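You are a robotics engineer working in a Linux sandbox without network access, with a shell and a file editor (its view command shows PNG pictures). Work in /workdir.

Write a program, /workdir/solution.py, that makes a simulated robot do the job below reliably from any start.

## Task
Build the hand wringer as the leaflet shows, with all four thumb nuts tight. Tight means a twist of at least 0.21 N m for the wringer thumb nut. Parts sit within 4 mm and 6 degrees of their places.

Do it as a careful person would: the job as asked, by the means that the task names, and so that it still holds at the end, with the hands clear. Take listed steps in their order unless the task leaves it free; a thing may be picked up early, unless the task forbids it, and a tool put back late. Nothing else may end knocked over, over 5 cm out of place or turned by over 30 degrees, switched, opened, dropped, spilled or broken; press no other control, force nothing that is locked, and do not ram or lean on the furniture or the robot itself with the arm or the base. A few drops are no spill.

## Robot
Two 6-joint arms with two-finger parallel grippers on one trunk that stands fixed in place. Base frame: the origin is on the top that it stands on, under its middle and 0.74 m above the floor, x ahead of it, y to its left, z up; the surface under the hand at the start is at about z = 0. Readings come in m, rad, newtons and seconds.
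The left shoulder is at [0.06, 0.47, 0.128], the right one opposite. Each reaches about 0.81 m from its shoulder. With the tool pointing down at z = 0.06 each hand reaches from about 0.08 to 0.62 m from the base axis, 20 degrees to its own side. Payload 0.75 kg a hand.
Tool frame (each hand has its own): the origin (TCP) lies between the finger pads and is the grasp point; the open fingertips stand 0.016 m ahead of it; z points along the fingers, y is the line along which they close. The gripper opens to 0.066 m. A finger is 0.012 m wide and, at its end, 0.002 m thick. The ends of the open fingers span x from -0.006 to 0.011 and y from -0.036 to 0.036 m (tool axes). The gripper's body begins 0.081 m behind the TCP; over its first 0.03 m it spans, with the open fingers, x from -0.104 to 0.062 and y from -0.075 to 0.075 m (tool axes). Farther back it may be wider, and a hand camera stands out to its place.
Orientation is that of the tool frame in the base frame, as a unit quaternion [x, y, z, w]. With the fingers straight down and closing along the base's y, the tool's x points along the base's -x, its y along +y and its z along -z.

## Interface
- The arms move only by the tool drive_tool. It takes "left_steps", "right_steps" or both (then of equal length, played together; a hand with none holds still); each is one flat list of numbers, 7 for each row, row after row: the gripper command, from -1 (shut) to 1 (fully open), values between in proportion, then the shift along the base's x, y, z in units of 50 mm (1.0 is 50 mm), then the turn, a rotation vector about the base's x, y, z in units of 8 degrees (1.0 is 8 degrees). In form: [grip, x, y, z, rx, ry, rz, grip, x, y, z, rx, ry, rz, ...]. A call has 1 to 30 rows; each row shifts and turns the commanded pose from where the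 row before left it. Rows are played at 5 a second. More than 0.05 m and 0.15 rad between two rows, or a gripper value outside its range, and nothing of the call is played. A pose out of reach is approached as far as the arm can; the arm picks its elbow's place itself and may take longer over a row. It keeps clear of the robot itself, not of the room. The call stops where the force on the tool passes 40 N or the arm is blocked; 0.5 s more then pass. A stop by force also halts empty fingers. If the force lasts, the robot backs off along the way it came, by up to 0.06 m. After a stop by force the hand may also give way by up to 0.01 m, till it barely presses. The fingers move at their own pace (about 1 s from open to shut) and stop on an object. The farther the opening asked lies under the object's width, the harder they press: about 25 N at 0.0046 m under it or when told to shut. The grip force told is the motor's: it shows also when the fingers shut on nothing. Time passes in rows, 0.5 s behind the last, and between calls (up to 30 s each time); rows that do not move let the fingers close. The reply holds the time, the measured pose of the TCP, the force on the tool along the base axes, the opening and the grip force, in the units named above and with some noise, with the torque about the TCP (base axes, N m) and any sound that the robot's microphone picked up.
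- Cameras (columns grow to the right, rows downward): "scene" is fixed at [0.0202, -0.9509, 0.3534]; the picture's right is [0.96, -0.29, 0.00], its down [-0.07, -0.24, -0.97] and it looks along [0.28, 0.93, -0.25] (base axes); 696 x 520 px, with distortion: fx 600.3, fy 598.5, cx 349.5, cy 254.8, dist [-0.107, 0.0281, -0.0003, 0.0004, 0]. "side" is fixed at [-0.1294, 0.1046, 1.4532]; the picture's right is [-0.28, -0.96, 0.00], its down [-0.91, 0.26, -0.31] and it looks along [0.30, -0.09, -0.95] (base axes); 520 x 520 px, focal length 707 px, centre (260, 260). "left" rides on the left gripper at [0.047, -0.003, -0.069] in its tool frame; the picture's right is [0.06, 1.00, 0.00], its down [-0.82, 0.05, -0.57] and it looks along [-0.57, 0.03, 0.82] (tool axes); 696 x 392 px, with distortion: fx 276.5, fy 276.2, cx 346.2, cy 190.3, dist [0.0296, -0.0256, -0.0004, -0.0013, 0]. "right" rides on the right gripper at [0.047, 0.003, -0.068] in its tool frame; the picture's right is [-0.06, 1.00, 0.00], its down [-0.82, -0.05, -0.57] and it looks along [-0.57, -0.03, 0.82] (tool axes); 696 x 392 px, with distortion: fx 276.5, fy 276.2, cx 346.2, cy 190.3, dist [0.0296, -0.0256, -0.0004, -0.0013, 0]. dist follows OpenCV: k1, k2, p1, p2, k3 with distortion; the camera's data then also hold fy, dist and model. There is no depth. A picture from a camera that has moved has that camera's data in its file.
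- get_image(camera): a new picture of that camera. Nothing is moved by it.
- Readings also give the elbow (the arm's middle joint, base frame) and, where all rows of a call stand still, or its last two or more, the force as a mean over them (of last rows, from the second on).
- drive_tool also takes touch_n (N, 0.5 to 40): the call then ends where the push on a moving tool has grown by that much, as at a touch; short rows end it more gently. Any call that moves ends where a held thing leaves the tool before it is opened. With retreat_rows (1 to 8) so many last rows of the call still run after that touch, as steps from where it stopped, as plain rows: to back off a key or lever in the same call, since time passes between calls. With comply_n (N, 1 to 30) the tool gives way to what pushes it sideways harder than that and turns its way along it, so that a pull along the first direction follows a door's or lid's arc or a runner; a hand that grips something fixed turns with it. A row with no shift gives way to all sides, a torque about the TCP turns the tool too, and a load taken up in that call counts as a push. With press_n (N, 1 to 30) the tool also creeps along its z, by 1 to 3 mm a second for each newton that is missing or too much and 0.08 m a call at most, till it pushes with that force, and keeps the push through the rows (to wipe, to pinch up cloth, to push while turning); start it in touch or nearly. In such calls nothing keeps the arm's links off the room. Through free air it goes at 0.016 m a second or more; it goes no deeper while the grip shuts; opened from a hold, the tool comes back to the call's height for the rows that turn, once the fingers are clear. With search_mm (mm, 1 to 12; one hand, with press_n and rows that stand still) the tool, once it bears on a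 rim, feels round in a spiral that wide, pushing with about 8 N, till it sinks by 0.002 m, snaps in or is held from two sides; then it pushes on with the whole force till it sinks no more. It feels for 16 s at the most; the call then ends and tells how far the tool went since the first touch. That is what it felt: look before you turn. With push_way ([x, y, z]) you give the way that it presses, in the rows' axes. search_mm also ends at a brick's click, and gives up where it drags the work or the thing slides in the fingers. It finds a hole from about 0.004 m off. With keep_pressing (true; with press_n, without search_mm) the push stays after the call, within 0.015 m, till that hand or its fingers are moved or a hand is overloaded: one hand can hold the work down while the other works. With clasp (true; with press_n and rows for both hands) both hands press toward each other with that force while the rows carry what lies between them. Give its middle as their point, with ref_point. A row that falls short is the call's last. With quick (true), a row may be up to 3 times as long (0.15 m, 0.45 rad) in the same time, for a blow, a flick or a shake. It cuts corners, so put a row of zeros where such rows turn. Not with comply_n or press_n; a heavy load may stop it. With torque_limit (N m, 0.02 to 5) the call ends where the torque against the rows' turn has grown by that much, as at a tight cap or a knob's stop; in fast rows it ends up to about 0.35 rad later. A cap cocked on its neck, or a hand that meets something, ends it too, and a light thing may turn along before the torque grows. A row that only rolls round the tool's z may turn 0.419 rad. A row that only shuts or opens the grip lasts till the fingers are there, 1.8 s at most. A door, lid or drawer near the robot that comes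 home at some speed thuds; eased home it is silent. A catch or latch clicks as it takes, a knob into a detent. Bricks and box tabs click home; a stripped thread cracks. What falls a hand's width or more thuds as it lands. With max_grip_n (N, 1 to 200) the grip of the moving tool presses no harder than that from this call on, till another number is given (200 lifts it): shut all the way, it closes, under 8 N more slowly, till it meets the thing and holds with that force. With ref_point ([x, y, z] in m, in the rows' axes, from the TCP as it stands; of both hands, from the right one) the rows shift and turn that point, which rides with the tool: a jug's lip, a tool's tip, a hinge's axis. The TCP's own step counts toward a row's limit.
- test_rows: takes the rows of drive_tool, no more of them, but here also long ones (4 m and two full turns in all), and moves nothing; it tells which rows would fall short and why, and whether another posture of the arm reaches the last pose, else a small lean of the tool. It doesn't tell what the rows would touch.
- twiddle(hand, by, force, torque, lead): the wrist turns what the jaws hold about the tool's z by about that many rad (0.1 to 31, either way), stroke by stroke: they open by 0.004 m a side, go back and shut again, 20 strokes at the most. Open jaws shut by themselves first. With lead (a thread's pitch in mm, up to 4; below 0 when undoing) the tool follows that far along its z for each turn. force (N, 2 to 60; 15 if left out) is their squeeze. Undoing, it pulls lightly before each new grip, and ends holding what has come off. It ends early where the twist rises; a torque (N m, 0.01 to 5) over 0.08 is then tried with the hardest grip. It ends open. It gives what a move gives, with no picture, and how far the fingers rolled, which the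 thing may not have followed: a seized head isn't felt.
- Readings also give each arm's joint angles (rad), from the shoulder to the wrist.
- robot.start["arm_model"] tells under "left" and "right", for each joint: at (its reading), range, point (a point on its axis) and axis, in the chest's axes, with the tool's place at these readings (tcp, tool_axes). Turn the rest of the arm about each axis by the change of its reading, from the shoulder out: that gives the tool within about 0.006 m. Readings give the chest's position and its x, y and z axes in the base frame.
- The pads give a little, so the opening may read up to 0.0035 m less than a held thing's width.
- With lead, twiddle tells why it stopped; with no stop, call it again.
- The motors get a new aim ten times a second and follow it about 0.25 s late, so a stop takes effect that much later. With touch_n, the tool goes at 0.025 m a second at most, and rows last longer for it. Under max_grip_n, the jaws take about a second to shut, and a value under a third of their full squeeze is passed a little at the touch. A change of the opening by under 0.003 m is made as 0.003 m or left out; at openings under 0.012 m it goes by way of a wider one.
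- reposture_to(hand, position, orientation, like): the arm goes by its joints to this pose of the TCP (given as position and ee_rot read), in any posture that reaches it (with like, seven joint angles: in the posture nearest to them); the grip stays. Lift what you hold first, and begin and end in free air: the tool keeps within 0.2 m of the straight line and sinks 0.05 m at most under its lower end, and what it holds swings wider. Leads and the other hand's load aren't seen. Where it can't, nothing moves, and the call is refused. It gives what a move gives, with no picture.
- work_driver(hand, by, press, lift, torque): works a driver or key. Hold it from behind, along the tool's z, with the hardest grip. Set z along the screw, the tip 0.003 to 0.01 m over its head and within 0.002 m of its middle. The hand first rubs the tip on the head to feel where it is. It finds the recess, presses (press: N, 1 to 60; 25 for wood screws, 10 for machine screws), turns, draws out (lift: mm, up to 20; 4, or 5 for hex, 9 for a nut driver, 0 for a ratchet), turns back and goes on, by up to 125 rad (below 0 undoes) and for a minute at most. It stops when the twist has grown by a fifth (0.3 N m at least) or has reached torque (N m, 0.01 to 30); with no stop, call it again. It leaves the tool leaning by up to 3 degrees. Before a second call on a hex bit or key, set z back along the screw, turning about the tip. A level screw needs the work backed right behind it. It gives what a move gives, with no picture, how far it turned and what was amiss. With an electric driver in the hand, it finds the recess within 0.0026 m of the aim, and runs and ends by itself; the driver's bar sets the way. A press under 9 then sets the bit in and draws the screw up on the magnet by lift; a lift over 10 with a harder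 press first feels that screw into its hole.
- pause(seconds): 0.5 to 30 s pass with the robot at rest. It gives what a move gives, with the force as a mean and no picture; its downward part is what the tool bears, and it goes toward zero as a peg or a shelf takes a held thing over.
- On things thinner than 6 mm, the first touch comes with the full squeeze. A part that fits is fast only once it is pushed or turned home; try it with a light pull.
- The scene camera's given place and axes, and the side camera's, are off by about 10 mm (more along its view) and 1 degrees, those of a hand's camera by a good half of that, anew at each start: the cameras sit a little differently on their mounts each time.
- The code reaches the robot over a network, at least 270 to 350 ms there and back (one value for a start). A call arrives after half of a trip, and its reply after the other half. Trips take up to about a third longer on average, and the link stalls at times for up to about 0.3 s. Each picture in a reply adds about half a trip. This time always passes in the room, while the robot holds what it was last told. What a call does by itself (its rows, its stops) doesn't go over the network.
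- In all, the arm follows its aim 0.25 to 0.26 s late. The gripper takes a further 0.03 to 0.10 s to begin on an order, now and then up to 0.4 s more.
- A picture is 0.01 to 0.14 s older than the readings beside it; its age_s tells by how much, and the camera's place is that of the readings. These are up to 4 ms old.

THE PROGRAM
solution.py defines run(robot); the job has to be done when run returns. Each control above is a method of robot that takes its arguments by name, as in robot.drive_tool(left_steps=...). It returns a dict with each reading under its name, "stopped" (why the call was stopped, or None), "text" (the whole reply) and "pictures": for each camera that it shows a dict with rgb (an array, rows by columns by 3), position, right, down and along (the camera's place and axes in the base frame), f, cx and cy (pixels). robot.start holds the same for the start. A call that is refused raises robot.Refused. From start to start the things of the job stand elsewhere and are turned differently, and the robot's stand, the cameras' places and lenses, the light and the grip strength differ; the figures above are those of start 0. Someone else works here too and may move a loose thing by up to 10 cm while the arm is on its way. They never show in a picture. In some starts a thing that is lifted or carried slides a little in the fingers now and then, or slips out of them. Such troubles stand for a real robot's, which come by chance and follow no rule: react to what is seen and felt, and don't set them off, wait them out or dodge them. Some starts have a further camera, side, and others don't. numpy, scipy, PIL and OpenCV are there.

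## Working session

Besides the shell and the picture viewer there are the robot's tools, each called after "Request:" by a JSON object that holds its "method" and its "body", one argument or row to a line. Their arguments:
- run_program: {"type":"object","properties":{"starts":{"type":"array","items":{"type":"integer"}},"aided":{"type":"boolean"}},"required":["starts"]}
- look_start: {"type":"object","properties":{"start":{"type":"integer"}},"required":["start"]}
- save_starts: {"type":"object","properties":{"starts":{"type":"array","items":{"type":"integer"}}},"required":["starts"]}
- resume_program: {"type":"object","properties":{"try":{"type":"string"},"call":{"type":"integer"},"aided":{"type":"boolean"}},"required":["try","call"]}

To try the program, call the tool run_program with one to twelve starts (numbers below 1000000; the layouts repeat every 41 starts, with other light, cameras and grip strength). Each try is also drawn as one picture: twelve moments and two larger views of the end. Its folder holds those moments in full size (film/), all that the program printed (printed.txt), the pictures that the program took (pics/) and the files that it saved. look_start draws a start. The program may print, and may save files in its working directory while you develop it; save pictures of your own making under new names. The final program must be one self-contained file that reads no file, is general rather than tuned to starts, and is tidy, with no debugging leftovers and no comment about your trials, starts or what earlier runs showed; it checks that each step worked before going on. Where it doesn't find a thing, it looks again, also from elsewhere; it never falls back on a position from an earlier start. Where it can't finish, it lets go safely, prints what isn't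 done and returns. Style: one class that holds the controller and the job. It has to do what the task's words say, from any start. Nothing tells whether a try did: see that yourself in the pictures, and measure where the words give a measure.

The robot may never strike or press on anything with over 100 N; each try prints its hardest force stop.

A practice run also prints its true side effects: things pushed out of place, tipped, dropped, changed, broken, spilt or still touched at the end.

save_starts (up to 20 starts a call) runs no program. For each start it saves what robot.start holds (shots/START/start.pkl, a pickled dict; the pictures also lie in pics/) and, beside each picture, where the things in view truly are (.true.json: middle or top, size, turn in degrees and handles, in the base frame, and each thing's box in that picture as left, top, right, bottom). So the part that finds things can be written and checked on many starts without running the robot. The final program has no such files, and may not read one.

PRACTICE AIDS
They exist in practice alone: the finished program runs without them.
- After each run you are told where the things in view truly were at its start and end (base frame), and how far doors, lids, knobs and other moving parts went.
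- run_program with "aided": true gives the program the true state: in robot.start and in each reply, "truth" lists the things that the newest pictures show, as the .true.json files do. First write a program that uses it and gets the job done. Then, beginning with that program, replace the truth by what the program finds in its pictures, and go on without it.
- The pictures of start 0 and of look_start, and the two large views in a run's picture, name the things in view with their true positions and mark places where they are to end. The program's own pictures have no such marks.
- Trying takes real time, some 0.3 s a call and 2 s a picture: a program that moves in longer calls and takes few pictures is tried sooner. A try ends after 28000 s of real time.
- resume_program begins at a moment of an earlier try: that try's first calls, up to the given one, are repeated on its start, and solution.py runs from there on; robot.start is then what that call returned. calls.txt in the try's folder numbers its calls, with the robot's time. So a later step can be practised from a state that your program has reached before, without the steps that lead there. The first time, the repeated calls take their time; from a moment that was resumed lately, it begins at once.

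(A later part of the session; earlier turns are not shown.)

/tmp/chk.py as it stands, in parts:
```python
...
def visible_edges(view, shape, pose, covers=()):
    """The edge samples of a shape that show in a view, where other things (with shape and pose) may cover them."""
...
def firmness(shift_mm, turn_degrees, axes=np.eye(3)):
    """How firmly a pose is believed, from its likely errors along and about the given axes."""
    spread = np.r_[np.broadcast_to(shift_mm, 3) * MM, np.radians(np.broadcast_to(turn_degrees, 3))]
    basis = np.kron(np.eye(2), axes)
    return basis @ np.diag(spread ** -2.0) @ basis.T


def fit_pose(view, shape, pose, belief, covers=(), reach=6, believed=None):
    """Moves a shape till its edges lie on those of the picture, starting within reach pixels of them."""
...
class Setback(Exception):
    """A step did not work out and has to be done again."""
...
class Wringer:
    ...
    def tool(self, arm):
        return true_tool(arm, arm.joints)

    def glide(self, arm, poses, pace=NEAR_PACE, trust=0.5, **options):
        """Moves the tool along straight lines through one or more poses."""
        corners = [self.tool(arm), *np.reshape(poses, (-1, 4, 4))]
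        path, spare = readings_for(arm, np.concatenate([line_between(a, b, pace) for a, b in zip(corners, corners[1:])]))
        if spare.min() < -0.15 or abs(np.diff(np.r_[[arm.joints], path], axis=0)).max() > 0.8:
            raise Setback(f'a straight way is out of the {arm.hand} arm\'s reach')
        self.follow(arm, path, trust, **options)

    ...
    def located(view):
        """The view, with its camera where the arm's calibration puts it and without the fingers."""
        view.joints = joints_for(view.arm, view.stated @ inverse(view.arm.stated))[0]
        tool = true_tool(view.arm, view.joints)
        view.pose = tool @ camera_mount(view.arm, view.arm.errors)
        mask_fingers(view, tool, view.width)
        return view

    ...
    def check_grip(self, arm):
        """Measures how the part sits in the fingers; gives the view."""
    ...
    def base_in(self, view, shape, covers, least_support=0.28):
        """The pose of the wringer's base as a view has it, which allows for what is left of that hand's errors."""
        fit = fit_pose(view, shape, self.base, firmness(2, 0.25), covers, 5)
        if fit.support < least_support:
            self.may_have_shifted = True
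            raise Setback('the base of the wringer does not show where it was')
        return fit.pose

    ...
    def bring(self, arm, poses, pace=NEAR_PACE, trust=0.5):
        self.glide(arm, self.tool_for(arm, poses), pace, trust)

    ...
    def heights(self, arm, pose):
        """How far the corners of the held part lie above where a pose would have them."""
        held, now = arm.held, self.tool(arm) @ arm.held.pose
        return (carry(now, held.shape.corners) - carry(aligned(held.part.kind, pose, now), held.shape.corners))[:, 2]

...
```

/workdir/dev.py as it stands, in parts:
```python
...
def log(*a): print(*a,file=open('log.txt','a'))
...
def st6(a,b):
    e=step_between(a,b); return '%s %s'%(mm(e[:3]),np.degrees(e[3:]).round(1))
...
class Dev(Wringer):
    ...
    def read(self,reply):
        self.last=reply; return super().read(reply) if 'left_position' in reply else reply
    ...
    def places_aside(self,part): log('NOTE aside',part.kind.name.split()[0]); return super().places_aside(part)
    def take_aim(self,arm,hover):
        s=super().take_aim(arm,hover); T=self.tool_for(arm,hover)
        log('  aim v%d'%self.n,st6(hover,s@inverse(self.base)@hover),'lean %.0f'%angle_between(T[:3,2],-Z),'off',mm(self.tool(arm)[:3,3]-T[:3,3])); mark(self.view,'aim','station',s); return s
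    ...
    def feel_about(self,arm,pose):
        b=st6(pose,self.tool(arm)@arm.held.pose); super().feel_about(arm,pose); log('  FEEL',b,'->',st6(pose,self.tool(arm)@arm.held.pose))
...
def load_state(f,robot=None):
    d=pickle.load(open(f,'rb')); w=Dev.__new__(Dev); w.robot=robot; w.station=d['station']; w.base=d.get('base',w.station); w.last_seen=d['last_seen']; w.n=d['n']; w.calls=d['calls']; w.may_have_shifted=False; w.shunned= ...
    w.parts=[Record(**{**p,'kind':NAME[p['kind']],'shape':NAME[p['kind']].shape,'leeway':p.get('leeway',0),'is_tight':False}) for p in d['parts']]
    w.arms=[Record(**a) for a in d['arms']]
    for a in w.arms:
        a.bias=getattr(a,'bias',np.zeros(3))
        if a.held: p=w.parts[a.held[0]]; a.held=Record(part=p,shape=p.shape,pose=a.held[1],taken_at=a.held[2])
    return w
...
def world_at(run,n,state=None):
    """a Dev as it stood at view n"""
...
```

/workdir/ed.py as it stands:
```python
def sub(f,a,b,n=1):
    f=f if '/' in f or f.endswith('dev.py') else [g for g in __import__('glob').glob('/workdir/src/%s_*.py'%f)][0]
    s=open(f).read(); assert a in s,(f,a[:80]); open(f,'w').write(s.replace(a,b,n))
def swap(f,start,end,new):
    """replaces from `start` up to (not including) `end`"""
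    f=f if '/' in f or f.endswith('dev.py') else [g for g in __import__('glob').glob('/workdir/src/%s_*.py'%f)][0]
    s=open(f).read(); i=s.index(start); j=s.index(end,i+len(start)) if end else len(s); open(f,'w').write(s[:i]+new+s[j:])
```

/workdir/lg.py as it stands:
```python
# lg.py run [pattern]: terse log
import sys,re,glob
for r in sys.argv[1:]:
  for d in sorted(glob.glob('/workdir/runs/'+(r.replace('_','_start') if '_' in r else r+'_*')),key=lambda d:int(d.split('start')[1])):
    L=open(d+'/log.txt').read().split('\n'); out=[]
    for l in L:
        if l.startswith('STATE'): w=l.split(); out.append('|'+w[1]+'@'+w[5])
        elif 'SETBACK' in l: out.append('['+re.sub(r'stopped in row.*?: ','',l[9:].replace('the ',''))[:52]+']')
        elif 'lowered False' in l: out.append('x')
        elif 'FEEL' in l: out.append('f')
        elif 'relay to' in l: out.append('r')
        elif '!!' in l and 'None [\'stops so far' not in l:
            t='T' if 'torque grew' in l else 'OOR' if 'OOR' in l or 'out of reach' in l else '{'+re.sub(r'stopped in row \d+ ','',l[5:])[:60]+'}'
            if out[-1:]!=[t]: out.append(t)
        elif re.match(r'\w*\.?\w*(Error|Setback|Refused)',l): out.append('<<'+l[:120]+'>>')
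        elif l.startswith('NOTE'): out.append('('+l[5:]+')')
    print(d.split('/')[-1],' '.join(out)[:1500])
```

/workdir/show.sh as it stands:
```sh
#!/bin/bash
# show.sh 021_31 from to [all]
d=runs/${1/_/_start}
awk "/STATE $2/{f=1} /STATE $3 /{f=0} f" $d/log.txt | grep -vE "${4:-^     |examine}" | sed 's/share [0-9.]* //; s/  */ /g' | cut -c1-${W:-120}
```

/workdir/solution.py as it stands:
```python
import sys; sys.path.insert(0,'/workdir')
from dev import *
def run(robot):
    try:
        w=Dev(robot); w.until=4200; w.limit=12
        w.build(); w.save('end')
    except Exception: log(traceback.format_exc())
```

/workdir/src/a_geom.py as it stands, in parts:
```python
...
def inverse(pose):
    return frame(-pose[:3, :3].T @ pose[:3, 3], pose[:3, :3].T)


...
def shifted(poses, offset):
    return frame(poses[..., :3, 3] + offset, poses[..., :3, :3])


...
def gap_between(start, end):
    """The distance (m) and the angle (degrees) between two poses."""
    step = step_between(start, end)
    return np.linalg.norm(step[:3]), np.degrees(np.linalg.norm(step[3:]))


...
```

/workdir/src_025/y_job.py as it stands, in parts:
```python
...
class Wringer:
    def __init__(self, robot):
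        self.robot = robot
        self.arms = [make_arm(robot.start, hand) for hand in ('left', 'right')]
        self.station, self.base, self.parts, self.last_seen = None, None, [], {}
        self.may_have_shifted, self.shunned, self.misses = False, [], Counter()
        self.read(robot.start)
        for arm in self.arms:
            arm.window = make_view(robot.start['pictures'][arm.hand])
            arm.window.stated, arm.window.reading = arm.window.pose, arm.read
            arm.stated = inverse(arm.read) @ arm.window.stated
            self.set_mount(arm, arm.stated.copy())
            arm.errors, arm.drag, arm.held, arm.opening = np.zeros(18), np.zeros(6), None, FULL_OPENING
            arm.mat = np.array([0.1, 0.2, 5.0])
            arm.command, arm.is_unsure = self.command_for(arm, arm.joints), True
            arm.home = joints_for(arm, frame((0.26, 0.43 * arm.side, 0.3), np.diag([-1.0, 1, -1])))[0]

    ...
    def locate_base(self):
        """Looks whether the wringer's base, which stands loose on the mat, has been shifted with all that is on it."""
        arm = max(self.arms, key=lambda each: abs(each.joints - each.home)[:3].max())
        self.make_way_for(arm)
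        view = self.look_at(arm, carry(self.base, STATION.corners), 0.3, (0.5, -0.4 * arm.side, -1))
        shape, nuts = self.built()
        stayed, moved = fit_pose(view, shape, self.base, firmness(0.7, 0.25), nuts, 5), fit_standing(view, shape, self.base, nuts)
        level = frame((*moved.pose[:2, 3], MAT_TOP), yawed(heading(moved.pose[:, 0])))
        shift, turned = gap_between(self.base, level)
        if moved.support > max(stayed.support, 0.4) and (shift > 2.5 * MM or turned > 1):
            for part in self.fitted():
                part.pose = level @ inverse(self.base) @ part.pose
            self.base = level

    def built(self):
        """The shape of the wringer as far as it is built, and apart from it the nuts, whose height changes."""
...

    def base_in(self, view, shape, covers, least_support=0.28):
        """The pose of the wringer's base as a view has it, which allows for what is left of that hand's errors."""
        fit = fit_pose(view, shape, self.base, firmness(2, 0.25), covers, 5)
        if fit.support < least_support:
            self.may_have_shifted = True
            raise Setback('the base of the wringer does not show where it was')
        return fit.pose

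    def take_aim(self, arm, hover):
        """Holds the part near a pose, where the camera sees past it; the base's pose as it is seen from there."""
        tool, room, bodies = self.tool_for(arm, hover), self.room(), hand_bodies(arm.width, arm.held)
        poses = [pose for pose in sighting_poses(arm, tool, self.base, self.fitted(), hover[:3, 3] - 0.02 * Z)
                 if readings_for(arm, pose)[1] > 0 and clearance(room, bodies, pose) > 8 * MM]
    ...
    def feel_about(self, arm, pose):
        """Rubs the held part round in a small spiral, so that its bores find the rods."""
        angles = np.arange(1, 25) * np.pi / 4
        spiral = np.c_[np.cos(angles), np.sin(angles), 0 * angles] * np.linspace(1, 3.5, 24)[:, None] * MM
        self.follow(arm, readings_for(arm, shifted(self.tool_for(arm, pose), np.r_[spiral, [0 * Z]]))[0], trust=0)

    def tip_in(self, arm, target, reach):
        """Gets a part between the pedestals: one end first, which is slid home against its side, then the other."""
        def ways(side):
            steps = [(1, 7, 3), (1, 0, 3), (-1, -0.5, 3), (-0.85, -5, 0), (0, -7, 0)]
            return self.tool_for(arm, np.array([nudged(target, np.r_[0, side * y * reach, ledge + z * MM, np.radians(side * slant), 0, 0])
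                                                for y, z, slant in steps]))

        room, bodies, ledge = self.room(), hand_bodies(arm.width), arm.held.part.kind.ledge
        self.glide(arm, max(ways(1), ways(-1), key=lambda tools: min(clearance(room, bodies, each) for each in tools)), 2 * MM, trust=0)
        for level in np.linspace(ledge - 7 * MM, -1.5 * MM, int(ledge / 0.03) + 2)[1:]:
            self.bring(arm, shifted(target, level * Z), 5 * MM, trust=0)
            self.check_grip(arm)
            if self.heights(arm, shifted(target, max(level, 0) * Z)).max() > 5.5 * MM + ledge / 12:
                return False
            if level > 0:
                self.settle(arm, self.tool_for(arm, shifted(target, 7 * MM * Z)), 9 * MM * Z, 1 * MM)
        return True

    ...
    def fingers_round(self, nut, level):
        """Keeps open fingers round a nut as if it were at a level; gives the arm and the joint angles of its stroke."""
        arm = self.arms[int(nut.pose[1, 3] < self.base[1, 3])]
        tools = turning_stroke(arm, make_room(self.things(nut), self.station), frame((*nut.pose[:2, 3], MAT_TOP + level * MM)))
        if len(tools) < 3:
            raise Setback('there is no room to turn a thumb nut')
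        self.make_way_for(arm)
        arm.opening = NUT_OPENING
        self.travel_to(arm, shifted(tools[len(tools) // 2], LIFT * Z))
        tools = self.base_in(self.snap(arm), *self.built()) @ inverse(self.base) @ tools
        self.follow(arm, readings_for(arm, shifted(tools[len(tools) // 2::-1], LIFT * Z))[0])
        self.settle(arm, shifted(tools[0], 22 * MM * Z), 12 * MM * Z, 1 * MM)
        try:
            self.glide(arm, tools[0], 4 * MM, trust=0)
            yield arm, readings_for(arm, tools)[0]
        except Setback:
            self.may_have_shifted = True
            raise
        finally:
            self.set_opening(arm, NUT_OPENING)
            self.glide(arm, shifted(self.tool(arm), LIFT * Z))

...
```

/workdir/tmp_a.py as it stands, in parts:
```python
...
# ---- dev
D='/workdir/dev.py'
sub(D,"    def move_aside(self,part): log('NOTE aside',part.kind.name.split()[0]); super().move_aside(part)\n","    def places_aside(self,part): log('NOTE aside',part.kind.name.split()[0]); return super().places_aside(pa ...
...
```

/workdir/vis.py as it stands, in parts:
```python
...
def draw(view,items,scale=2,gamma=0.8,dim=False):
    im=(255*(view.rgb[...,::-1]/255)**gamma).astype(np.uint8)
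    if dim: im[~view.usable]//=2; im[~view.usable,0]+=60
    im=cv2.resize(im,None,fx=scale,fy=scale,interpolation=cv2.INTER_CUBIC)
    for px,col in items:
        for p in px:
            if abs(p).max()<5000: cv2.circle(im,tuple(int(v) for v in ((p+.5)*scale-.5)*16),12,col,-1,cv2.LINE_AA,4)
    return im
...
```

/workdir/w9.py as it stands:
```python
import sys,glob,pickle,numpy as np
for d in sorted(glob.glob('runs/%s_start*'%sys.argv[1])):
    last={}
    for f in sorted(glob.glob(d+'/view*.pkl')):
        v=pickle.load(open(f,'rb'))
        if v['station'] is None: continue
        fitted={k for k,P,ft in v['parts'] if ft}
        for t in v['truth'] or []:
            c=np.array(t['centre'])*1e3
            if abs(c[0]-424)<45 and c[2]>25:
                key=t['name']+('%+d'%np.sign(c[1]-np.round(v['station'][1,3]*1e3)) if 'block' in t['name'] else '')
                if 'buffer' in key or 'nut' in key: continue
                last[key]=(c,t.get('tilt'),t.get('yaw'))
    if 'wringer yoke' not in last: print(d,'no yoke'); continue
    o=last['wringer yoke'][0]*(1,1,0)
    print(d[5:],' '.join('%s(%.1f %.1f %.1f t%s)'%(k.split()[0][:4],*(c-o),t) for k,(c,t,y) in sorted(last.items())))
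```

```bash
cd /workdir && for r in 023 024 025; do python w9.py $r | sed -E 's/ (driv|pres|shor|tall|wrin)\(.*//' ; done | cut -c1-120; python - <<'EOF'
import json,glob
f=sorted(glob.glob('/workdir/shots/0/pics/*side*.true.json')+glob.glob('/workdir/start0/pics/*side*.true.json'))[0]
d=json.load(open(f)); 
for t in (d if isinstance(d,list) else d.get('things',d)): 
    if 'pan' in t['name'] or 'base' in t['name']: print(t)
EOF
```

```text
023_start41 drip(-1.0 -1.0 32.0 t0)
023_start42 drip(3.0 2.0 32.0 t0)
023_start43 drip(-1.0 1.0 32.0 t0)
023_start44 drip(-1.0 3.0 32.0 t0)
023_start45 drip(-1.0 2.0 32.0 t0)
023_start46 drip(0.0 1.0 32.0 t0)
023_start47 drip(2.0 -1.0 32.0 t0)
runs/023_start48 no yoke
023_start49 drip(2.0 0.0 32.0 t0)
023_start50 drip(0.0 1.0 32.0 t0)
023_start51 drip(-2.0 3.0 32.0 t0)
023_start52 drip(2.0 1.0 32.0 t0)
024_start48 drip(0.0 2.0 32.0 t0)
024_start53 drip(1.0 -2.0 32.0 t0)
024_start54 drip(0.0 -2.0 32.0 t0)
024_start55 drip(-1.0 0.0 32.0 t0)
024_start56 drip(0.0 3.0 32.0 t0)
024_start57 drip(2.0 3.0 32.0 t0)
024_start58 drip(1.0 0.0 32.0 t0)
024_start59 drip(-2.0 2.0 32.0 t0)
024_start60 drip(1.0 -1.0 32.0 t0)
024_start61 drip(0.0 -1.0 32.0 t0)
024_start62 drip(0.0 0.0 32.0 t0)
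024_start63 drip(0.0 0.0 32.0 t0)
025_start64 drip(1.0 0.0 32.0 t0)
025_start65 drip(-1.0 3.0 32.0 t0)
025_start66 drip(2.0 0.0 32.0 t0)
025_start67 drip(-1.0 2.0 32.0 t0)
025_start68 drip(-2.0 1.0 32.0 t0)
025_start69 drip(2.0 0.0 34.0 t3)
025_start70 drip(-1.0 0.0 32.0 t0)
runs/025_start71 no yoke
025_start72 drip(0.0 -1.0 32.0 t0)
025_start73 drip(1.0 -3.0 32.0 t0)
025_start74 drip(0.0 0.0 32.0 t0)
025_start75 drip(0.0 -2.0 32.0 t0)
{'name': 'drip pan', 'centre': [0.216, 0.039, 0.018], 'size': [0.172, 0.085, 0.017], 'yaw': -96.0, 'tilt': 0, 'foot_top_z': [0.009, 0.026], 'box': [202, 283, 289, 336]}
```

```bash
cd /workdir && ./show.sh 025_71 drip0 drive0 'crept|err' | cut -c1-170 | head -60
```

```text
STATE drip0 call 49 t 141 cpu 49
 plan drip pan right cost 1.93 [ 239. -102. 22.] up [-0.04 0.03 1. ] lean 7 w3 cpu 2.8
 examine v24 drip pan True 0.70 [ 1.1 -7.9 -2.8] [ 2.4 -1.9 1.5]
 confirm v25 drip pan True 0.32 [0. 0. 0.] [0. 0. 0.]
 r open 0.0 -> w2.0 f27.0
 grip v26r 0.39 [ 0. -0.3 2.7] [0.4 0.1 0. ] T[ 0.9 -0.9 1.3] t0
 grip v27r 0.50 [-0. 0.4 -0.2] [ 0.4 -0.1 0.1] T[-0.7 -0.8 0.6] t1
 SETBACK the base of the wringer does not show where it was
 r open 0.0 -> w2.0 f27.1
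 r open 11.0 -> w11.0 f0.0
 r open 66.0 -> w66.1 f0.1
 examine v28 drip pan True 0.72 [0. 0.6 1.1] [0.9 0.1 0.3]
NOTE base [0.0.0.][0.0.0.]
 plan drip pan right cost 2.65 [ 240.6 -107.9 19.3] up [-0. 0. 1.] lean 20 w3 cpu 2.4
 examine v30 drip pan True 0.71 [ 0.1 0. -0. ] [ 0. -0. -0.]
 confirm v31 drip pan True 0.27 [0. 0. 0.] [0. 0. 0.]
 r open 0.0 -> w2.0 f27.0
 grip v32r 0.36 [-0. 0. -0.3] [ 0.4 -0.1 -0.5] T[ 0.6 -1.2 -2.7] t0
 grip v33r 0.49 [-0. 0.3 -0.1] [ 0.5 -0.2 0.1] T[-1.5 -0.5 -2. ] t1
 SETBACK the base of the wringer does not show where it was
 r open 0.0 -> w2.0 f26.8
 r open 11.0 -> w11.0 f0.0
 r open 66.0 -> w66.1 f0.0
 examine v34 drip pan True 0.70 [ 0.2 -0.4 1.2] [0.7 0.5 0. ]
NOTE base [0.0.0.][0.0.0.]
 plan drip pan right cost 2.76 [ 240.8 -107.6 19.6] up [-0. 0. 1.] lean 8 w3 cpu 2.3
 examine v36 drip pan True 0.71 [ 0. 0.1 -0.2] [ 0. -0. -0.1]
 confirm v37 drip pan True 0.39 [0. 0. 0.] [0. 0. 0.]
 r open 0.0 -> w2.0 f27.2
 grip v38r 0.33 [ 0. -0. 0.3] [ 0. -0.1 0. ] T[ 1.2 -1.5 -1.7] t0
 grip v39r 0.48 [-0. 0.6 -0.4] [-0.1 0.3 0.2] T[-0.5 -0. -1.1] t0
 SETBACK the base of the wringer does not show where it was
 r open 0.0 -> w2.0 f27.5
 r open 11.0 -> w11.0 f0.0
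 r open 66.0 -> w65.8 f0.0
 examine v40 drip pan True 0.72 [-0.2 -0.2 1.6] [-0.1 -0.3 0.3]
NOTE base [0.0.0.][0.0.0.]
 plan drip pan right cost 3.56 [ 239.8 -106.8 19.6] up [-0. 0. 1.] lean 8 w3 cpu 2.1
 examine v42 drip pan True 0.72 [ 0. -0.1 -0.2] [ 0. -0. -0.]
 confirm v43 drip pan True 0.36 [0. 0. 0.] [0. 0. 0.]
 r open 0.0 -> w2.0 f27.3
 grip v44r 0.32 [0. 0.2 0.1] [-0. -0.1 -0.2] T[ 0.7 -1.6 -1.9] t0
 grip v45r 0.50 [0. 0.4 0.1] [-0.1 -0.1 0.3] T[-0.9 -1. -1.7] t1
 SETBACK the base of the wringer does not show where it was
 r open 0.0 -> w2.0 f26.8
 r open 11.0 -> w11.0 f0.1
 r open 66.0 -> w65.8 f0.1
 examine v46 drip pan True 0.71 [-0.5 -0.6 1.7] [-0.3 0.1 0.1]
NOTE base [0.0.0.][0.0.0.]
 plan drip pan left cost 3.75 [ 239. -105.7 19.6] up [-0. 0. 1.] lean 0 w3 cpu 2.2
 examine v48 drip pan True 0.72 [ 2.4 1.5 -1. ] [ 0.1 -0.1 0. ]
 confirm v49 drip pan True 0.43 [0. 0. 0.] [0. 0. 0.]
 l open 0.0 -> w2.0 f26.8
 grip v50l 0.44 [0. 0.3 0.3] [-0.1 -0.1 -0. ] T[-1.3 -2.3 -1.2] t0
 grip v51l 0.50 [-0. -0.2 0.1] [-0.1 -0.2 0.1] T[-2.1 -0.8 -1.3] t0
 aim v51 [ 0.8 0.5 -0.3] [0. 0. 0.] lean 0 off [-1.1 -0.4 1.1]
 entry [-0.1 0.1 -0.9] [0.1 0.1 0.1]
 grip v52l 0.57 [0. 0. 0.2] [-0.4 0.1 -0. ] T[-1.7 -1.1 -1.4] t0
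 grip v53l 0.52 [-0. -0.1 -0.2] [-0.2 -0.3 0.2] T[-2. -1.9 -1.1] t1
 lowered True [ 0. -1.3 1.4] [-0.5 -0.4 -0.2]
```

```bash
cd /workdir && cat > /tmp/n9.py <<'EOF'
import sys; sys.path.insert(0,'/workdir')
from dev import *
ims=[]
for run,n in (('025_71',27),('025_71',39),('025_71',51),('025_69',27)):
    w,A,v=world_at(run,n)
    d=pickle.load(open(glob.glob('/workdir/runs/%s_start%s/view%03d.pkl'%(*run.split('_'),n))[0],'rb'))
    held=Record(shape=PAN.shape,pose=d['tool']@d['held'][1])
    f=fit_pose(v,STATION,w.base,firmness(2,.25),[held],5)
    print(run,n,'%.2f share %.2f'%(f.support,f.share),st6(w.base,f.pose))
    ims.append(draw(v,[(visible_edges(v,STATION,f.pose,[held]).pixels,(0,255,0))],1.2))
cv2.imwrite('/tmp/o.png',np.vstack([np.hstack(ims[:2]),np.hstack(ims[2:])]))
EOF
python /tmp/n9.py; rm -f log.txt fits.pkl; grep -h 'aim v' runs/02[345]*/log.txt | wc -l; grep -c 'does not show where' runs/02[0-5]*/log.txt | grep -v ':0'
```

```text
025_71 27 0.19 share 0.10 [ 0.  -0.2 -0.1] [ 0. -0.  0.]
025_71 39 0.24 share 0.07 [ 0.  -0.2 -0.9] [-0. -0.  0.]
025_71 51 0.65 share 0.08 [ 0.7  0.5 -0.4] [0. 0. 0.]
025_69 27 0.71 share 0.10 [ 0.8 -0.7 -1.4] [ 0.   0.1 -0. ]
622
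runs/020_start16/log.txt:1
runs/020_start24/log.txt:1
runs/021_start31/log.txt:1
runs/021_start36/log.txt:1
runs/023_start45/log.txt:1
runs/024_start55/log.txt:1
runs/024_start61/log.txt:1
runs/025_start71/log.txt:4
```

View /tmp/o.png

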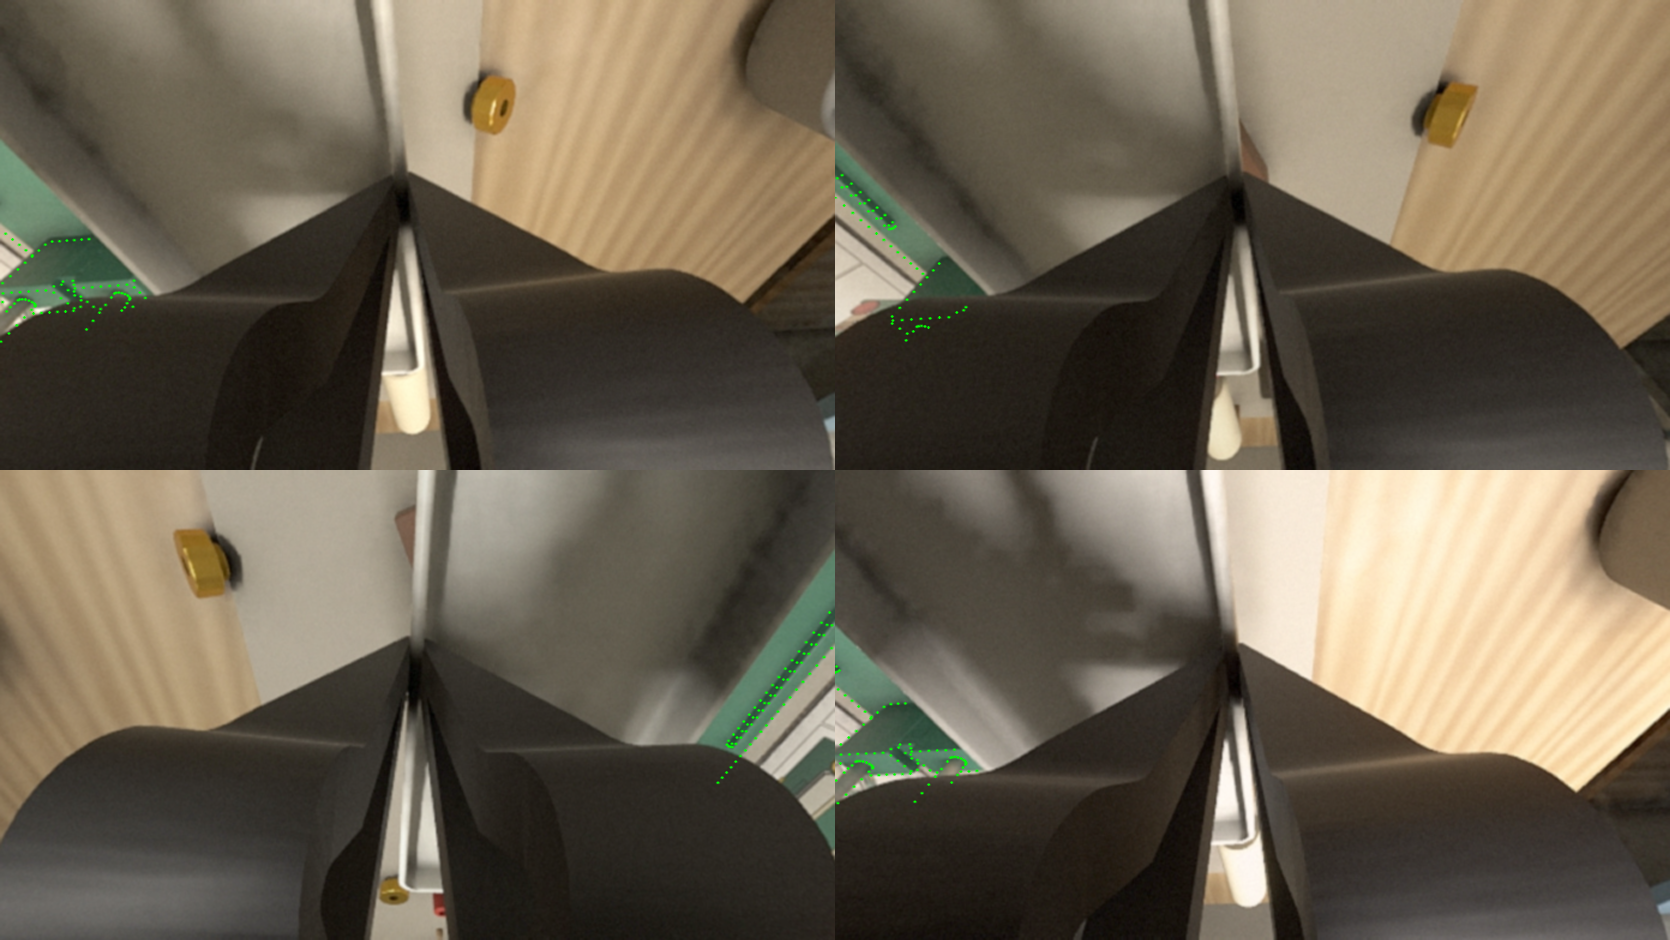

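```bash
cd /workdir && for d in 020_start16 020_start24 021_start31 021_start36 023_start45 024_start55 024_start61; do echo $d $(awk '/^STATE/{s=$2} /does not show where/{print s; f=1} f&&/NOTE base/{print; f=0}' runs/$d/log.txt); done; cat src/c_pic.py src/e_fingers.py
```

```text
020_start16 drip0 NOTE base [0.0.0.][0.0.0.]
020_start24 rubber0 NOTE base [0.0.0.][0.0.0.]
021_start31 drip0 NOTE base [0.0.0.][0.0.0.]
021_start36 drip0 NOTE base [0.0.0.][0.0.0.]
023_start45 drive0 NOTE base [0.0.0.][0.0.0.]
024_start55 drip0 NOTE base [0.0.0.][0.0.0.]
024_start61 thumb2 NOTE base [0.73.30.][0.0.0.3]
# ---------------------------------------------------------------- pictures

def make_view(picture):
    """A picture without lens distortion, with the camera's stated pose (x right, y down, z ahead)."""
    focal = np.array([picture['f'], picture.get('fy', picture['f'])])
    centre = np.array([picture['cx'], picture['cy']], float)
    matrix = np.array([[focal[0], 0, centre[0]], [0, focal[1], centre[1]], [0, 0, 1]])
    rgb = np.asarray(picture['rgb'], np.float32)
    size = rgb.shape[1::-1]
    maps = cv2.initUndistortRectifyMap(matrix, np.array(picture.get('dist', [0.0] * 5), float), None, matrix, size,
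                                       cv2.CV_32FC1)
    rgb = np.clip(cv2.remap(rgb, *maps, cv2.INTER_CUBIC, borderMode=cv2.BORDER_REPLICATE), 0, 255)
    framed = (maps[0] > 1) & (maps[0] < size[0] - 2) & (maps[1] > 1) & (maps[1] < size[1] - 2)
    u, _, v = np.linalg.svd(np.c_[picture['right'], picture['down'], picture['along']])
    return Record(rgb=cv2.GaussianBlur(rgb, (0, 0), 0.6), focal=focal, centre=centre, framed=framed, usable=framed,
                  pose=frame(picture['position'], u @ v), mount=frame(), width=0)


def halved(view):
    if not hasattr(view, 'half'):
        view.half = Record(rgb=cv2.pyrDown(view.rgb), focal=view.focal / 2, centre=view.centre / 2, pose=view.pose,
                           usable=view.usable[::2, ::2], arm=view.arm)
    return view.half


def project(view, points):
    seen = carry(inverse(view.pose), points)
    return seen[..., :2] / np.maximum(seen[..., 2:], 1e-3) * view.focal + view.centre


def sight(view, pixels):
    """The directions that the pixels look along."""
    flat = (np.asarray(pixels, float) - view.centre) / view.focal
    return np.concatenate([flat, np.ones(flat.shape[:-1] + (1,))], -1) @ view.pose[:3, :3].T


def point_at_height(view, pixels, height):
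    ray = sight(view, pixels)
    return view.pose[:3, 3] + ray * (height - view.pose[2, 3]) / np.minimum(ray[..., 2:], -1e-3)


def sample(image, pixels):
    flat = np.asarray(pixels, np.float32).reshape(-1, 2)
    padded = np.zeros((-(-len(flat) // 256) * 256 or 256, 2), np.float32)
    padded[:len(flat)] = flat
    values = cv2.remap(image, padded.reshape(-1, 256, 2), None, cv2.INTER_LINEAR, borderMode=cv2.BORDER_REPLICATE)
    return values.reshape(len(padded), -1)[:len(flat)].reshape(np.shape(pixels)[:-1] + image.shape[2:])


def falls_on(mask, pixels):
    column, row = np.round(pixels).astype(int).T
    height, width = mask.shape
    within = (column >= 0) & (column < width) & (row >= 0) & (row < height)
    return within & mask[np.clip(row, 0, height - 1), np.clip(column, 0, width - 1)]


def is_in_sight(view, points):
    """Which points show in the picture: beside the fingers, or between them."""
    seen, pixels = carry(inverse(view.pose), points), project(view, points)
    between = abs(carry(view.mount, seen)[:, 1]) < view.width / 2
    return (seen[:, 2] > 0.02) & (falls_on(view.usable, pixels) | between & falls_on(view.framed, pixels))


def silhouette(view, shape, pose, corner=(0, 0), size=None):
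    """Which pixels the shape covers, in a window of the picture."""
    mask = np.zeros(view.usable.shape if size is None else size[::-1], np.uint8)
    for hull in shape.hulls:
        pixels = np.clip(project(view, carry(pose, hull)) - corner, -4000, 4000)
        cv2.fillConvexPoly(mask, cv2.convexHull(np.round(pixels * 8).astype(np.int32)), 1, cv2.LINE_8, 3)
    return mask


def visible_edges(view, shape, pose, covers=()):
    """The edge samples of a shape that show in a view, where other things (with shape and pose) may cover them."""
    eye = carry(inverse(pose), view.pose[:3, 3])
    points, along = edge_samples(shape, eye)
    facing = ~blocked(shape, points, eye)
    placed = carry(pose, points)
    index = np.flatnonzero(facing & is_in_sight(view, placed))
    for cover in covers:
        back = inverse(cover.pose)
        index = index[~blocked(cover.shape, carry(back, placed[index]), carry(back, view.pose[:3, 3]), 0.7 * MM)]
    pixels = project(view, placed[index])
    run = project(view, carry(pose, points[index] + along[index] * 0.1 * MM)) - pixels
    extent = np.linalg.norm(run, axis=1) * shape.spacing / (0.1 * MM)
    return Record(index=index, points=points[index], pixels=pixels, normals=unit(run)[:, ::-1] * (1, -1),
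                  weights=np.clip(extent / 4, 0.05, 1), extent=extent, share=len(index) / max(1, facing.sum()))


def crowds(edges):
    """How many edges of a shape run together at each sample, so that they count as one in the picture."""
    gaps = edges.pixels[:, None].astype(np.float32) - edges.pixels.astype(np.float32)
    across = (gaps * edges.normals[:, None]).sum(-1)
    near = (abs(across) < 1.5) * np.maximum(1 - np.sqrt((gaps ** 2).sum(-1)) / 8, 0) * (edges.normals @ edges.normals.T) ** 2
    return np.maximum(near @ np.minimum(edges.extent, 8) / 8, 1)


def contrast(change, level):
    """How marked a change of colour is at a given colour; a change of tint counts more than one of shade."""
    level = level + 12
    power = (level ** 2).sum(-1)
    shade = (change * level).sum(-1) / power
    return np.sqrt(shade ** 2 + 2.5 ** 2 * ((change - shade[..., None] * level) ** 2).sum(-1) / power), np.sqrt(power)


def find_edges(view, edges, reach):
    """For each edge sample the three likeliest edges in the picture: their offsets along the normal and strengths."""
    offsets = np.arange(-reach - 1, reach + 1.01, 0.5)
    line = edges.pixels[:, None] + offsets[None, :, None] * edges.normals[:, None]
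    aside = edges.normals[:, None, ::-1] * (1.2, -1.2)
    colours = sum(sample(view.rgb, line + k * aside) for k in (-1, 0, 1)) / 3
    strength, level = contrast(colours[:, 2:] - colours[:, :-2], colours[:, 1:-1])
    sharpness = strength * level
    before, here, after, offsets = sharpness[:, :-2], sharpness[:, 1:-1], sharpness[:, 2:], offsets[2:-2]
    peaks = np.where((here > before) & (here >= after), strength[:, 1:-1], 0)
    exact = offsets + 0.25 * (before - after) / np.minimum(before - 2 * here + after, -1e-9)
    best = np.argsort(-peaks * np.exp(-0.5 * (offsets / reach) ** 2), axis=1)[:, :3]
    strength = np.take_along_axis(peaks, best, 1)
    edges.offsets = np.where(strength > 0, np.take_along_axis(exact, best, 1), 99)
    edges.strengths = strength ** 2 / (strength ** 2 + 0.05 ** 2)
    return edges


def edge_slopes(view, edges, pose, pivot):
    """How each edge sample moves across its edge in the picture as the shape shifts, or turns about a pivot."""
    placed = carry(pose, edges.points)
    seen = carry(inverse(view.pose), placed)
    scaled = edges.normals * view.focal / seen[:, 2:]
    slope = np.c_[scaled, -(scaled * seen[:, :2]).sum(1) / seen[:, 2]] @ view.pose[:3, :3].T
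    return np.c_[slope, np.cross(placed - pivot, slope)]


def edge_misfit(view, edges, pose, spread):
    """How far each sample at this pose lies from its likeliest edge, and how much that counts."""
    moved = ((project(view, carry(pose, edges.points)) - edges.pixels) * edges.normals).sum(1)
    gaps = edges.offsets - moved[:, None]
    likely = edges.strengths / (1 + (gaps / spread) ** 2) ** 2
    pick = np.arange(len(gaps)), likely.argmax(1)
    return gaps[pick], likely[pick] * edges.weights


def firmness(shift_mm, turn_degrees, axes=np.eye(3)):
    """How firmly a pose is believed, from its likely errors along and about the given axes."""
    spread = np.r_[np.broadcast_to(shift_mm, 3) * MM, np.radians(np.broadcast_to(turn_degrees, 3))]
    basis = np.kron(np.eye(2), axes)
    return basis @ np.diag(spread ** -2.0) @ basis.T


def fit_pose(view, shape, pose, belief, covers=(), reach=6, believed=None):
    """Moves a shape till its edges lie on those of the picture, starting within reach pixels of them."""
    believed = pose if believed is None else believed
    stages = [(r, max(0.7, r / 2.5 - 0.2)) for r in (16, 11, 8, 5, 3.5, 2.5, 2) if r <= max(reach, 2.5)]
    for width, spread in stages:
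        edges = visible_edges(view, shape, pose, covers)
        if len(edges.index) < 8:
            return Record(pose=pose, firmness=np.zeros((6, 6)), support=0.0, share=0.0)
        find_edges(view, edges, width)
        for _ in range(3):
            (gaps, weights), slopes = edge_misfit(view, edges, pose, spread), edge_slopes(view, edges, pose, pose[:3, 3])
            weighted = slopes.T * weights * 0.5 / spread ** 2
            pose = nudged(pose, np.linalg.solve(weighted @ slopes + belief,
                                                weighted @ gaps + belief @ step_between(pose, believed)))
    edges.weights = edges.weights / crowds(edges)
    return Record(pose=pose, firmness=weighted @ slopes, share=edges.share,
                  support=edge_misfit(view, edges, pose, 1.5)[1].sum() / edges.weights.sum())


# ---------------------------------------------------------------- the fingers in the hand's own camera

FINGER_OUTLINE = np.array([(16.2, 18.0, -20), (9.7, 0, 16), (-0.7, 0, 16), (-13.6, 3.5, -20)]) * MM


def finger_outlines(width):
    return [(FINGER_OUTLINE + Y * width / 2) * (1, side, 1) for side in (-1, 1)]


def mask_fingers(view, tool, width):
    mask = np.zeros(view.framed.shape, np.uint8)
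    for outline in finger_outlines(width):
        outer, near, far, inner = project(view, carry(tool, outline))
        outer, inner = near + 900 * unit(outer - near), far + 900 * unit(inner - far)
        cv2.fillPoly(mask, [np.round([outer, near, far, inner, outer + inner - far]).astype(np.int32)], 1)
    view.usable = view.framed & (cv2.dilate(mask, np.ones((7, 7))) == 0)
    view.mount, view.width = inverse(tool) @ view.pose, width


def find_camera_mount(views, stated, width):
    """Where the camera truly sits on the tool, from the fingers' outline in the mean of several pictures."""
    view = Record(**{**vars(views[0]), 'pose': stated, 'usable': views[0].framed,
                     'rgb': sum(each.rgb for each in views) / len(views)})
    points, along = [], []
    for side, outline in zip((-1, 1), finger_outlines(width)):
        for start, end, count in zip(outline, outline[1:], (16, 8, 16)):
            points.append(start + (end - start) * np.linspace(0.1, 0.9, count)[:, None])
            along.append(np.tile(unit(end - start) * side, (count, 1)))
    fingers = Record(points=np.concatenate(points), along=np.concatenate(along), boxes=[], cylinders=[], mouths=[], spacing=2 * MM)
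    edges = visible_edges(view, fingers, frame())
    shade = np.log(cv2.GaussianBlur(view.rgb.sum(2), (0, 0), 1.5) + 20)
    best = (-1, None)
    for depth in range(-30, 31, 2):
        shifts = np.array([(a, b, depth) for a in range(-16, 17) for b in range(-18, 19)]) * MM @ stated[:3, :3].T
        pixels = project(view, edges.points + shifts[:, None])
        steps = sample(shade, pixels + 3 * edges.normals) - sample(shade, pixels - 3 * edges.normals)
        scores = abs(np.clip(steps, -1, 1).mean(1))
        best = max(best, (scores.max(), tuple(shifts[scores.argmax()])))
    fit = fit_pose(view, fingers, frame(best[1]), firmness(10, 0.3), believed=frame())
    return inverse(fit.pose) @ stated
```

```bash
cd /workdir && python lg.py 025 | grep start64 | cut -c250-900; python - <<'EOF'
import glob,pickle,numpy as np
last=None
for f in sorted(glob.glob('/workdir/runs/025_start64/view*.pkl')):
    v=pickle.load(open(f,'rb'))
    for t in v['truth'] or []:
        if 'base' in t['name'] or 'frame' in t['name'] or t['name']=='hand wringer':
            k=(t['name'],tuple(t['centre']),t.get('yaw'))
            if k!=last: print(v['n'],k); last=k
print({t['name'] for t in v['truth']})
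EOF
grep -E '^STATE|view (1[0-9][0-9]) ' runs/025_start64/log.txt | awk '/STATE/{print $2,$4,last} /view/{last=$2}' | tr '\n' ';'
```

```text
973 |thumb1@1017 [thumb nut lies otherwise than it seemed] [thumb nut lies otherwise than it seemed] |thumb2@1086 |thumb3@1130 {#497 (right hand): the held thing left the tool; the command} [right arm was stopped: held thing left tool; command] (base [0.0.0.][0.0.0.]) |spin@1210 (spun) |spin@1376 (spun) |spin@1530 (spun) |spin@1691 (spun) T (snug) T (snug) T (snug) [fingers did not close on a thumb nut as they should] (base [-3.31.30.][0.0.2.8]) T (snug) T (snug) T (tight) T (tight) T (tight) T (tight) |end@2324
{'drip pan', 'short bearing block', 'drive roller', 'pressure roller', 'wringer thumb nut', 'rubber buffer', 'wringer yoke', 'tall bearing block'}
cal 24 ;drip0 41 ;drive0 70 ;tall0 96 ;tall1 143 ;pressure0 169 ;short0 197 ;short1 235 ;rubber0 256 ;rubber1 286 ;rubber2 312 ;rubber3 340 ;yoke0 368 ;thumb0 420 113;thumb1 443 119;thumb2 469 127;thumb3 491 133;spin 530 145;spin 565 146;spin 596 147;spin 627 148;end 829 164;
```

```bash
cd /workdir && awk '/NOTE snug/{n++} n==3' runs/025_start64/log.txt | grep -v crept | cut -c1-190 | head -50
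```

```text
NOTE snug
  NT snug t 2017 [396.4  94.7 163.3] [((419, 1, 156), -88.0), ((451, -94, 163), -159.0), ((387, 99, 165), -164.0), ((443, 101, 165), -27.0), ((395, -97, 163), 88.0)]
     l t=2023 #718 n25 err [-0.3 -1.4 -1.7] [ -4.6   3.9  -3.9   7.4  -0.9 -15.2] [-3.1  3.1  0.4] w35.5 
     l t=2026 #720 n4 err [-0.1 -2.4  3.4] [ -5.2   2.5 -17.   14.3   9.9 -13.7] [ 8.7 -5.2  0.8] w35.5 
     l t=2028 #721 n5 err [-0.1 -0.2  0.2] [ 0.4 -0.1  0.9 -5.1 -0.3  4.5] [ 1.1 -0.6  3.3] w35.5 
     l t=2030 #722 n6 err [ 4.  -2.3 15.5] [  0.8 -13.7 -18.3  -9.1  -4.3 -13.4] [ 0.7 -1.5 11.8] w35.5 
     l t=2033 #723 n6 err [ 1.4 -2.7 16.5] [  2.8 -16.5 -15.  -24.7  -1.8  -6.3] [-8.2  4.2  8.8] w0.0 
     l open 35.0 -> w31.0 f0.0
     l t=2041 #725 n4 err [ 1.8  0.2 -2.7] [ 0.3  4.1 -1.4  6.6 -4.3 -3.6] [-12.3   5.7  -3.8] w35.0 
 SETBACK the fingers did not close on a thumb nut as they should
     l t=2044 #726 n7 err [-2.  -2.   1.5] [ -9.7  -1.   -3.5  12.3  -1.9 -16.5] [ 7.6 -6.2  2.9] w35.0 
     l open 66.0 -> w66.0 f0.0
NOTE base [-3.31.30.][0.0.2.8]
     l t=2055 #729 n25 err [1.3 0.7 0.2] [ 2.9  2.2 -3.4 -1.3  2.   6.3] [-9.   5.2 -2.5] w35.0 
     l t=2057 #731 n5 err [-1.3 -0.9  0.5] [-2.7 -0.9 -0.8  1.5  2.3  0.8] [ 8.9 -5.   0.6] w35.0 
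     l t=2059 #732 n5 err [1.1 0.2 0.9] [ 3.5  2.8 -6.6 -2.9  7.7  1.9] [0.7 0.  2.9] w35.0 
     l t=2062 #733 n6 err [ 0.1 -0.1 -0.8] [-1.9 -0.6  3.5  2.6 -7.3  0.5] [ 0.6 -1.2  3.8] w35.0 
     l t=2064 #734 n6 err [-0.5  0.3  0.4] [-1.4 -3.4  3.   4.3 -3.1 -7.9] [-0.1 -1.1  4.7] w35.0 
     l t=2067 #735 n7 err [-0.7  0.1  0.3] [-0.6 -1.9  2.3  0.4  0.5 -1.2] [-13.2   6.2  -1.9] w26.4 
     l t=2070 #736 n9 err [-0.8 -1.3  0.1] [-1.3  1.4 -1.4 -5.9  2.8 -0.1] [ 3.2 -0.3  6. ] w34.8 
  WIND n8 lim 0.20 False ang 0 f1 [0.0, 0.18, -0.24]
     l t=2074 #737 n7 err [-1.3 -0.6  0.3] [-1.8 -4.7  7.9 -1.2 -4.3  3.9] [-11.8   4.5  -1.8] w26.4 
     l t=2078 #738 n9 err [ 0.1 -1.  -0.2] [-0.9  4.1 -6.9  5.   6.5 -2.6] [1.8 0.8 5. ] w34.8 
  WIND n8 lim 0.20 False ang 0 f0 [0.02, 0.07, -0.23]
     l t=2082 #739 n7 err [-1.7 -1.  -0. ] [-2.8 -4.8  9.1 -1.5 -5.   5.7] [-12.2   5.   -2.9] w26.9 
     l t=2085 #740 n9 err [ 1.2  0.1 -1.1] [ 2.4  4.6 -3.1 -2.7  2.3  0.8] [ 3.3 -0.6  4.1] w35.3 
  WIND n8 lim 0.20 False ang -0 f1 [-0.03, 0.1, -0.21]
     l t=2089 #741 n7 err [-1.6 -0.7 -1.2] [ -3.   -8.   17.    2.1 -12.    6.7] [-9.5  2.5 -3.6] w27.1 
     l t=2092 #742 n9 err [-0.2 -0.5 -0.4] [-1.2  1.  -0.6  1.4 -0.1 -3.7] [ 3.2 -0.6  4.8] w35.3 
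  WIND n8 lim 0.20 False ang -0 f0 [-0.03, 0.11, -0.17]
     l t=2097 #743 n7 err [-1.3 -0.3 -0. ] [ -1.2  -8.6  15.6  -1.1 -10.    5.8] [-11.1   4.3  -2. ] w26.9 
     l t=2100 #744 n9 err [ 0.4 -0.8 -0.1] [-1.5  2.1 -2.9  2.6 -1.  -1.6] [2.3 0.3 5.9] w35.3 
  WIND n8 lim 0.20 False ang 0 f1 [0.04, 0.07, -0.26]
     l t=2104 #745 n7 err [-1.5 -0.7  0.1] [ -1.4  -9.   17.2  -3.6 -11.3   6.7] [-10.8   3.7  -1.6] w26.4 
     l t=2107 #746 n9 err [ 1.1 -0.7 -0.3] [-1.4  2.5 -2.2  2.2 -5.2 -5.4] [ 2.3 -0.5  5.5] w34.8 
  WIND n8 lim 0.20 False ang -0 f0 [-0.03, 0.12, -0.21]
     l t=2111 #747 n7 err [-2.  -1.3 -0.2] [ -3.5  -7.7  14.8  -1.5 -10.    1.6] [-10.6   4.1  -2. ] w26.6 
     l t=2115 #748 n9 err [-0.2 -0.3 -1.1] [ 0.2  2.7 -1.1 -1.3  3.3  0.3] [ 3.9 -1.4  6.1] w35.0 
  WIND n8 lim 0.20 False ang 0 f0 [0.01, 0.14, -0.16]
     l t=2119 #749 n7 err [-1.1 -0.1 -0.5] [ -0.4  -9.4  19.1  -2.  -12.7   9. ] [-11.5   5.2  -4.2] w26.9 
     l t=2122 #750 n9 err [-0.1  0.9 -1.8] [ 0.4  1.5  0.2  9.2  2.8 -5.8] [ 2.2 -1.4  1.6] w35.0 
  WIND n8 lim 0.20 False ang 0 f0 [0.0, -0.03, -0.05]
     l t=2123 #751 n1 err [-0.   0.6 -2.4] [-0.3  0.7  6.3 -1.2 -6.9  5.1] [ 6.2 -2.8  0.8] w34.8 
     l t=2126 #752 n7 err [-0.8  0.2 -1.4] [-0.9 -1.4  6.5  2.  -2.2 -0.2] [-13.2   4.9   0.8] w27.1 
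     l t=2130 #753 n9 err [ 2.4  0.1 -0.7] [ 1.6  4.3 -2.9 -0.2 -5.5  2.7] [ 2.6 -0.5  1.7] w35.3 
  WIND n8 lim 0.20 False ang -0 f0 [0.02, 0.0, -0.13]
  !! #754 stopped in row 8 (left hand): the torque grew by the amount asked; the commanded pose is now the measured one []
     l t=2135 #755 n1 err [-1.4 -0.9 -0.1] [ -3.9 -13.   20.8   1.8 -20.3 -14.1] [-12.6   3.7  -9.6] w26.4 U
  WIND n8 lim 0.20 True ang 45 f22 [-0.02, 0.12, 0.38]
     l open 35.0 -> w34.6 f0.0
```

```bash
cd /workdir && cat > /tmp/e2.py <<'EOF'
import sys; sys.path.insert(0,'/workdir')
from ed import *
sub('y',"        self.may_have_shifted, self.shunned, self.misses = False, [], Counter()\n","        self.may_have_shifted, self.is_just_located, self.shunned, self.misses = False, True, [], Counter()\n")
sub('y',"""                part.pose = level @ inverse(self.base) @ part.pose
            self.base = level
""","""                part.pose = level @ inverse(self.base) @ part.pose
            self.base = level
        self.is_just_located = max(moved.support, stayed.support) > 0.4
""")
swap('y',"    def base_in(","    def take_aim(",'''    def base_in(self, view, shape, covers, least_support=0.28):
        """The pose of the wringer's base as a view has it, which allows for what is left of that hand's errors.

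        A view that shows too little of the base will only do right after it has been located."""
        fit = fit_pose(view, shape, self.base, firmness(2, 0.25), covers, 5)
        is_known, self.is_just_located = self.is_just_located, False
        if fit.support < least_support and not is_known:
            self.may_have_shifted = True
            raise Setback('the base of the wringer does not show where it was')
        return self.base if fit.support < least_support else fit.pose

''')
sub('y',"""            self.bring(arm, shifted(target, level * Z), 5 * MM, trust=0)
            self.check_grip(arm)
""","""            self.bring(arm, shifted(target, level * Z), 5 * MM, trust=0)
            if level < 0 and arm.held.part.kind is PAN and self.heights(arm, target).mean() > 1 * MM:
                self.feel_about(arm, shifted(target, level * Z))
            self.check_grip(arm)
""")
sub('y',"so that its bores find the rods.","so that it finds its way over the rods or between the rails.")
sub('y',"""            self.glide(arm, tools[0], 4 * MM, trust=0)
            yield arm,""","""            self.glide(arm, tools[0], 4 * MM, trust=0)
            if gap_between(self.tool(arm), tools[0])[0] > 9 * MM:
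                raise Setback('the fingers did not get round a thumb nut')
            yield arm,""")
sub('/workdir/dev.py',"w.may_have_shifted=False;","w.may_have_shifted=False; w.is_just_located=False;")
EOF
python /tmp/e2.py && grep -n "may_have_shifted" dev.py | cut -c1-80; cat /tmp/sol_dev.py; python - <<'EOF'
import glob,re,numpy as np
# depth errors at the descent round a nut, and pan's last descent
E=[]
for f in glob.glob('/workdir/runs/025*/log.txt'):
    L=open(f).read().split('\n'); on=False
    for i,l in enumerate(L):
        if l.startswith('STATE spin'): on=True
        if on and 'WIND' in l and not any('WIND' in x for x in L[i-4:i]):
            for x in L[i-5:i][::-1]:
                m=re.search(r'n6 err \[([^\]]*)\].* w3[45]',x)
                if m: E.append(np.linalg.norm([float(t) for t in m.group(1).split()])); break
print(len(E),np.sort(E)[-12:].round(1))
EOF
```

```text
114:    d=pickle.load(open(f,'rb')); w=Dev.__new__(Dev); w.robot=robot; w.statio
import sys; sys.path.insert(0,'/workdir')
from dev import *
def run(robot):
    try:
        w=Dev(robot); w.until=3600
        w.build(); w.save('end')
    except Exception: log(traceback.format_exc())
133 [2.8 3.  3.  3.  3.1 3.1 3.4 3.5 3.7 4.2 5.8 7.1]
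```

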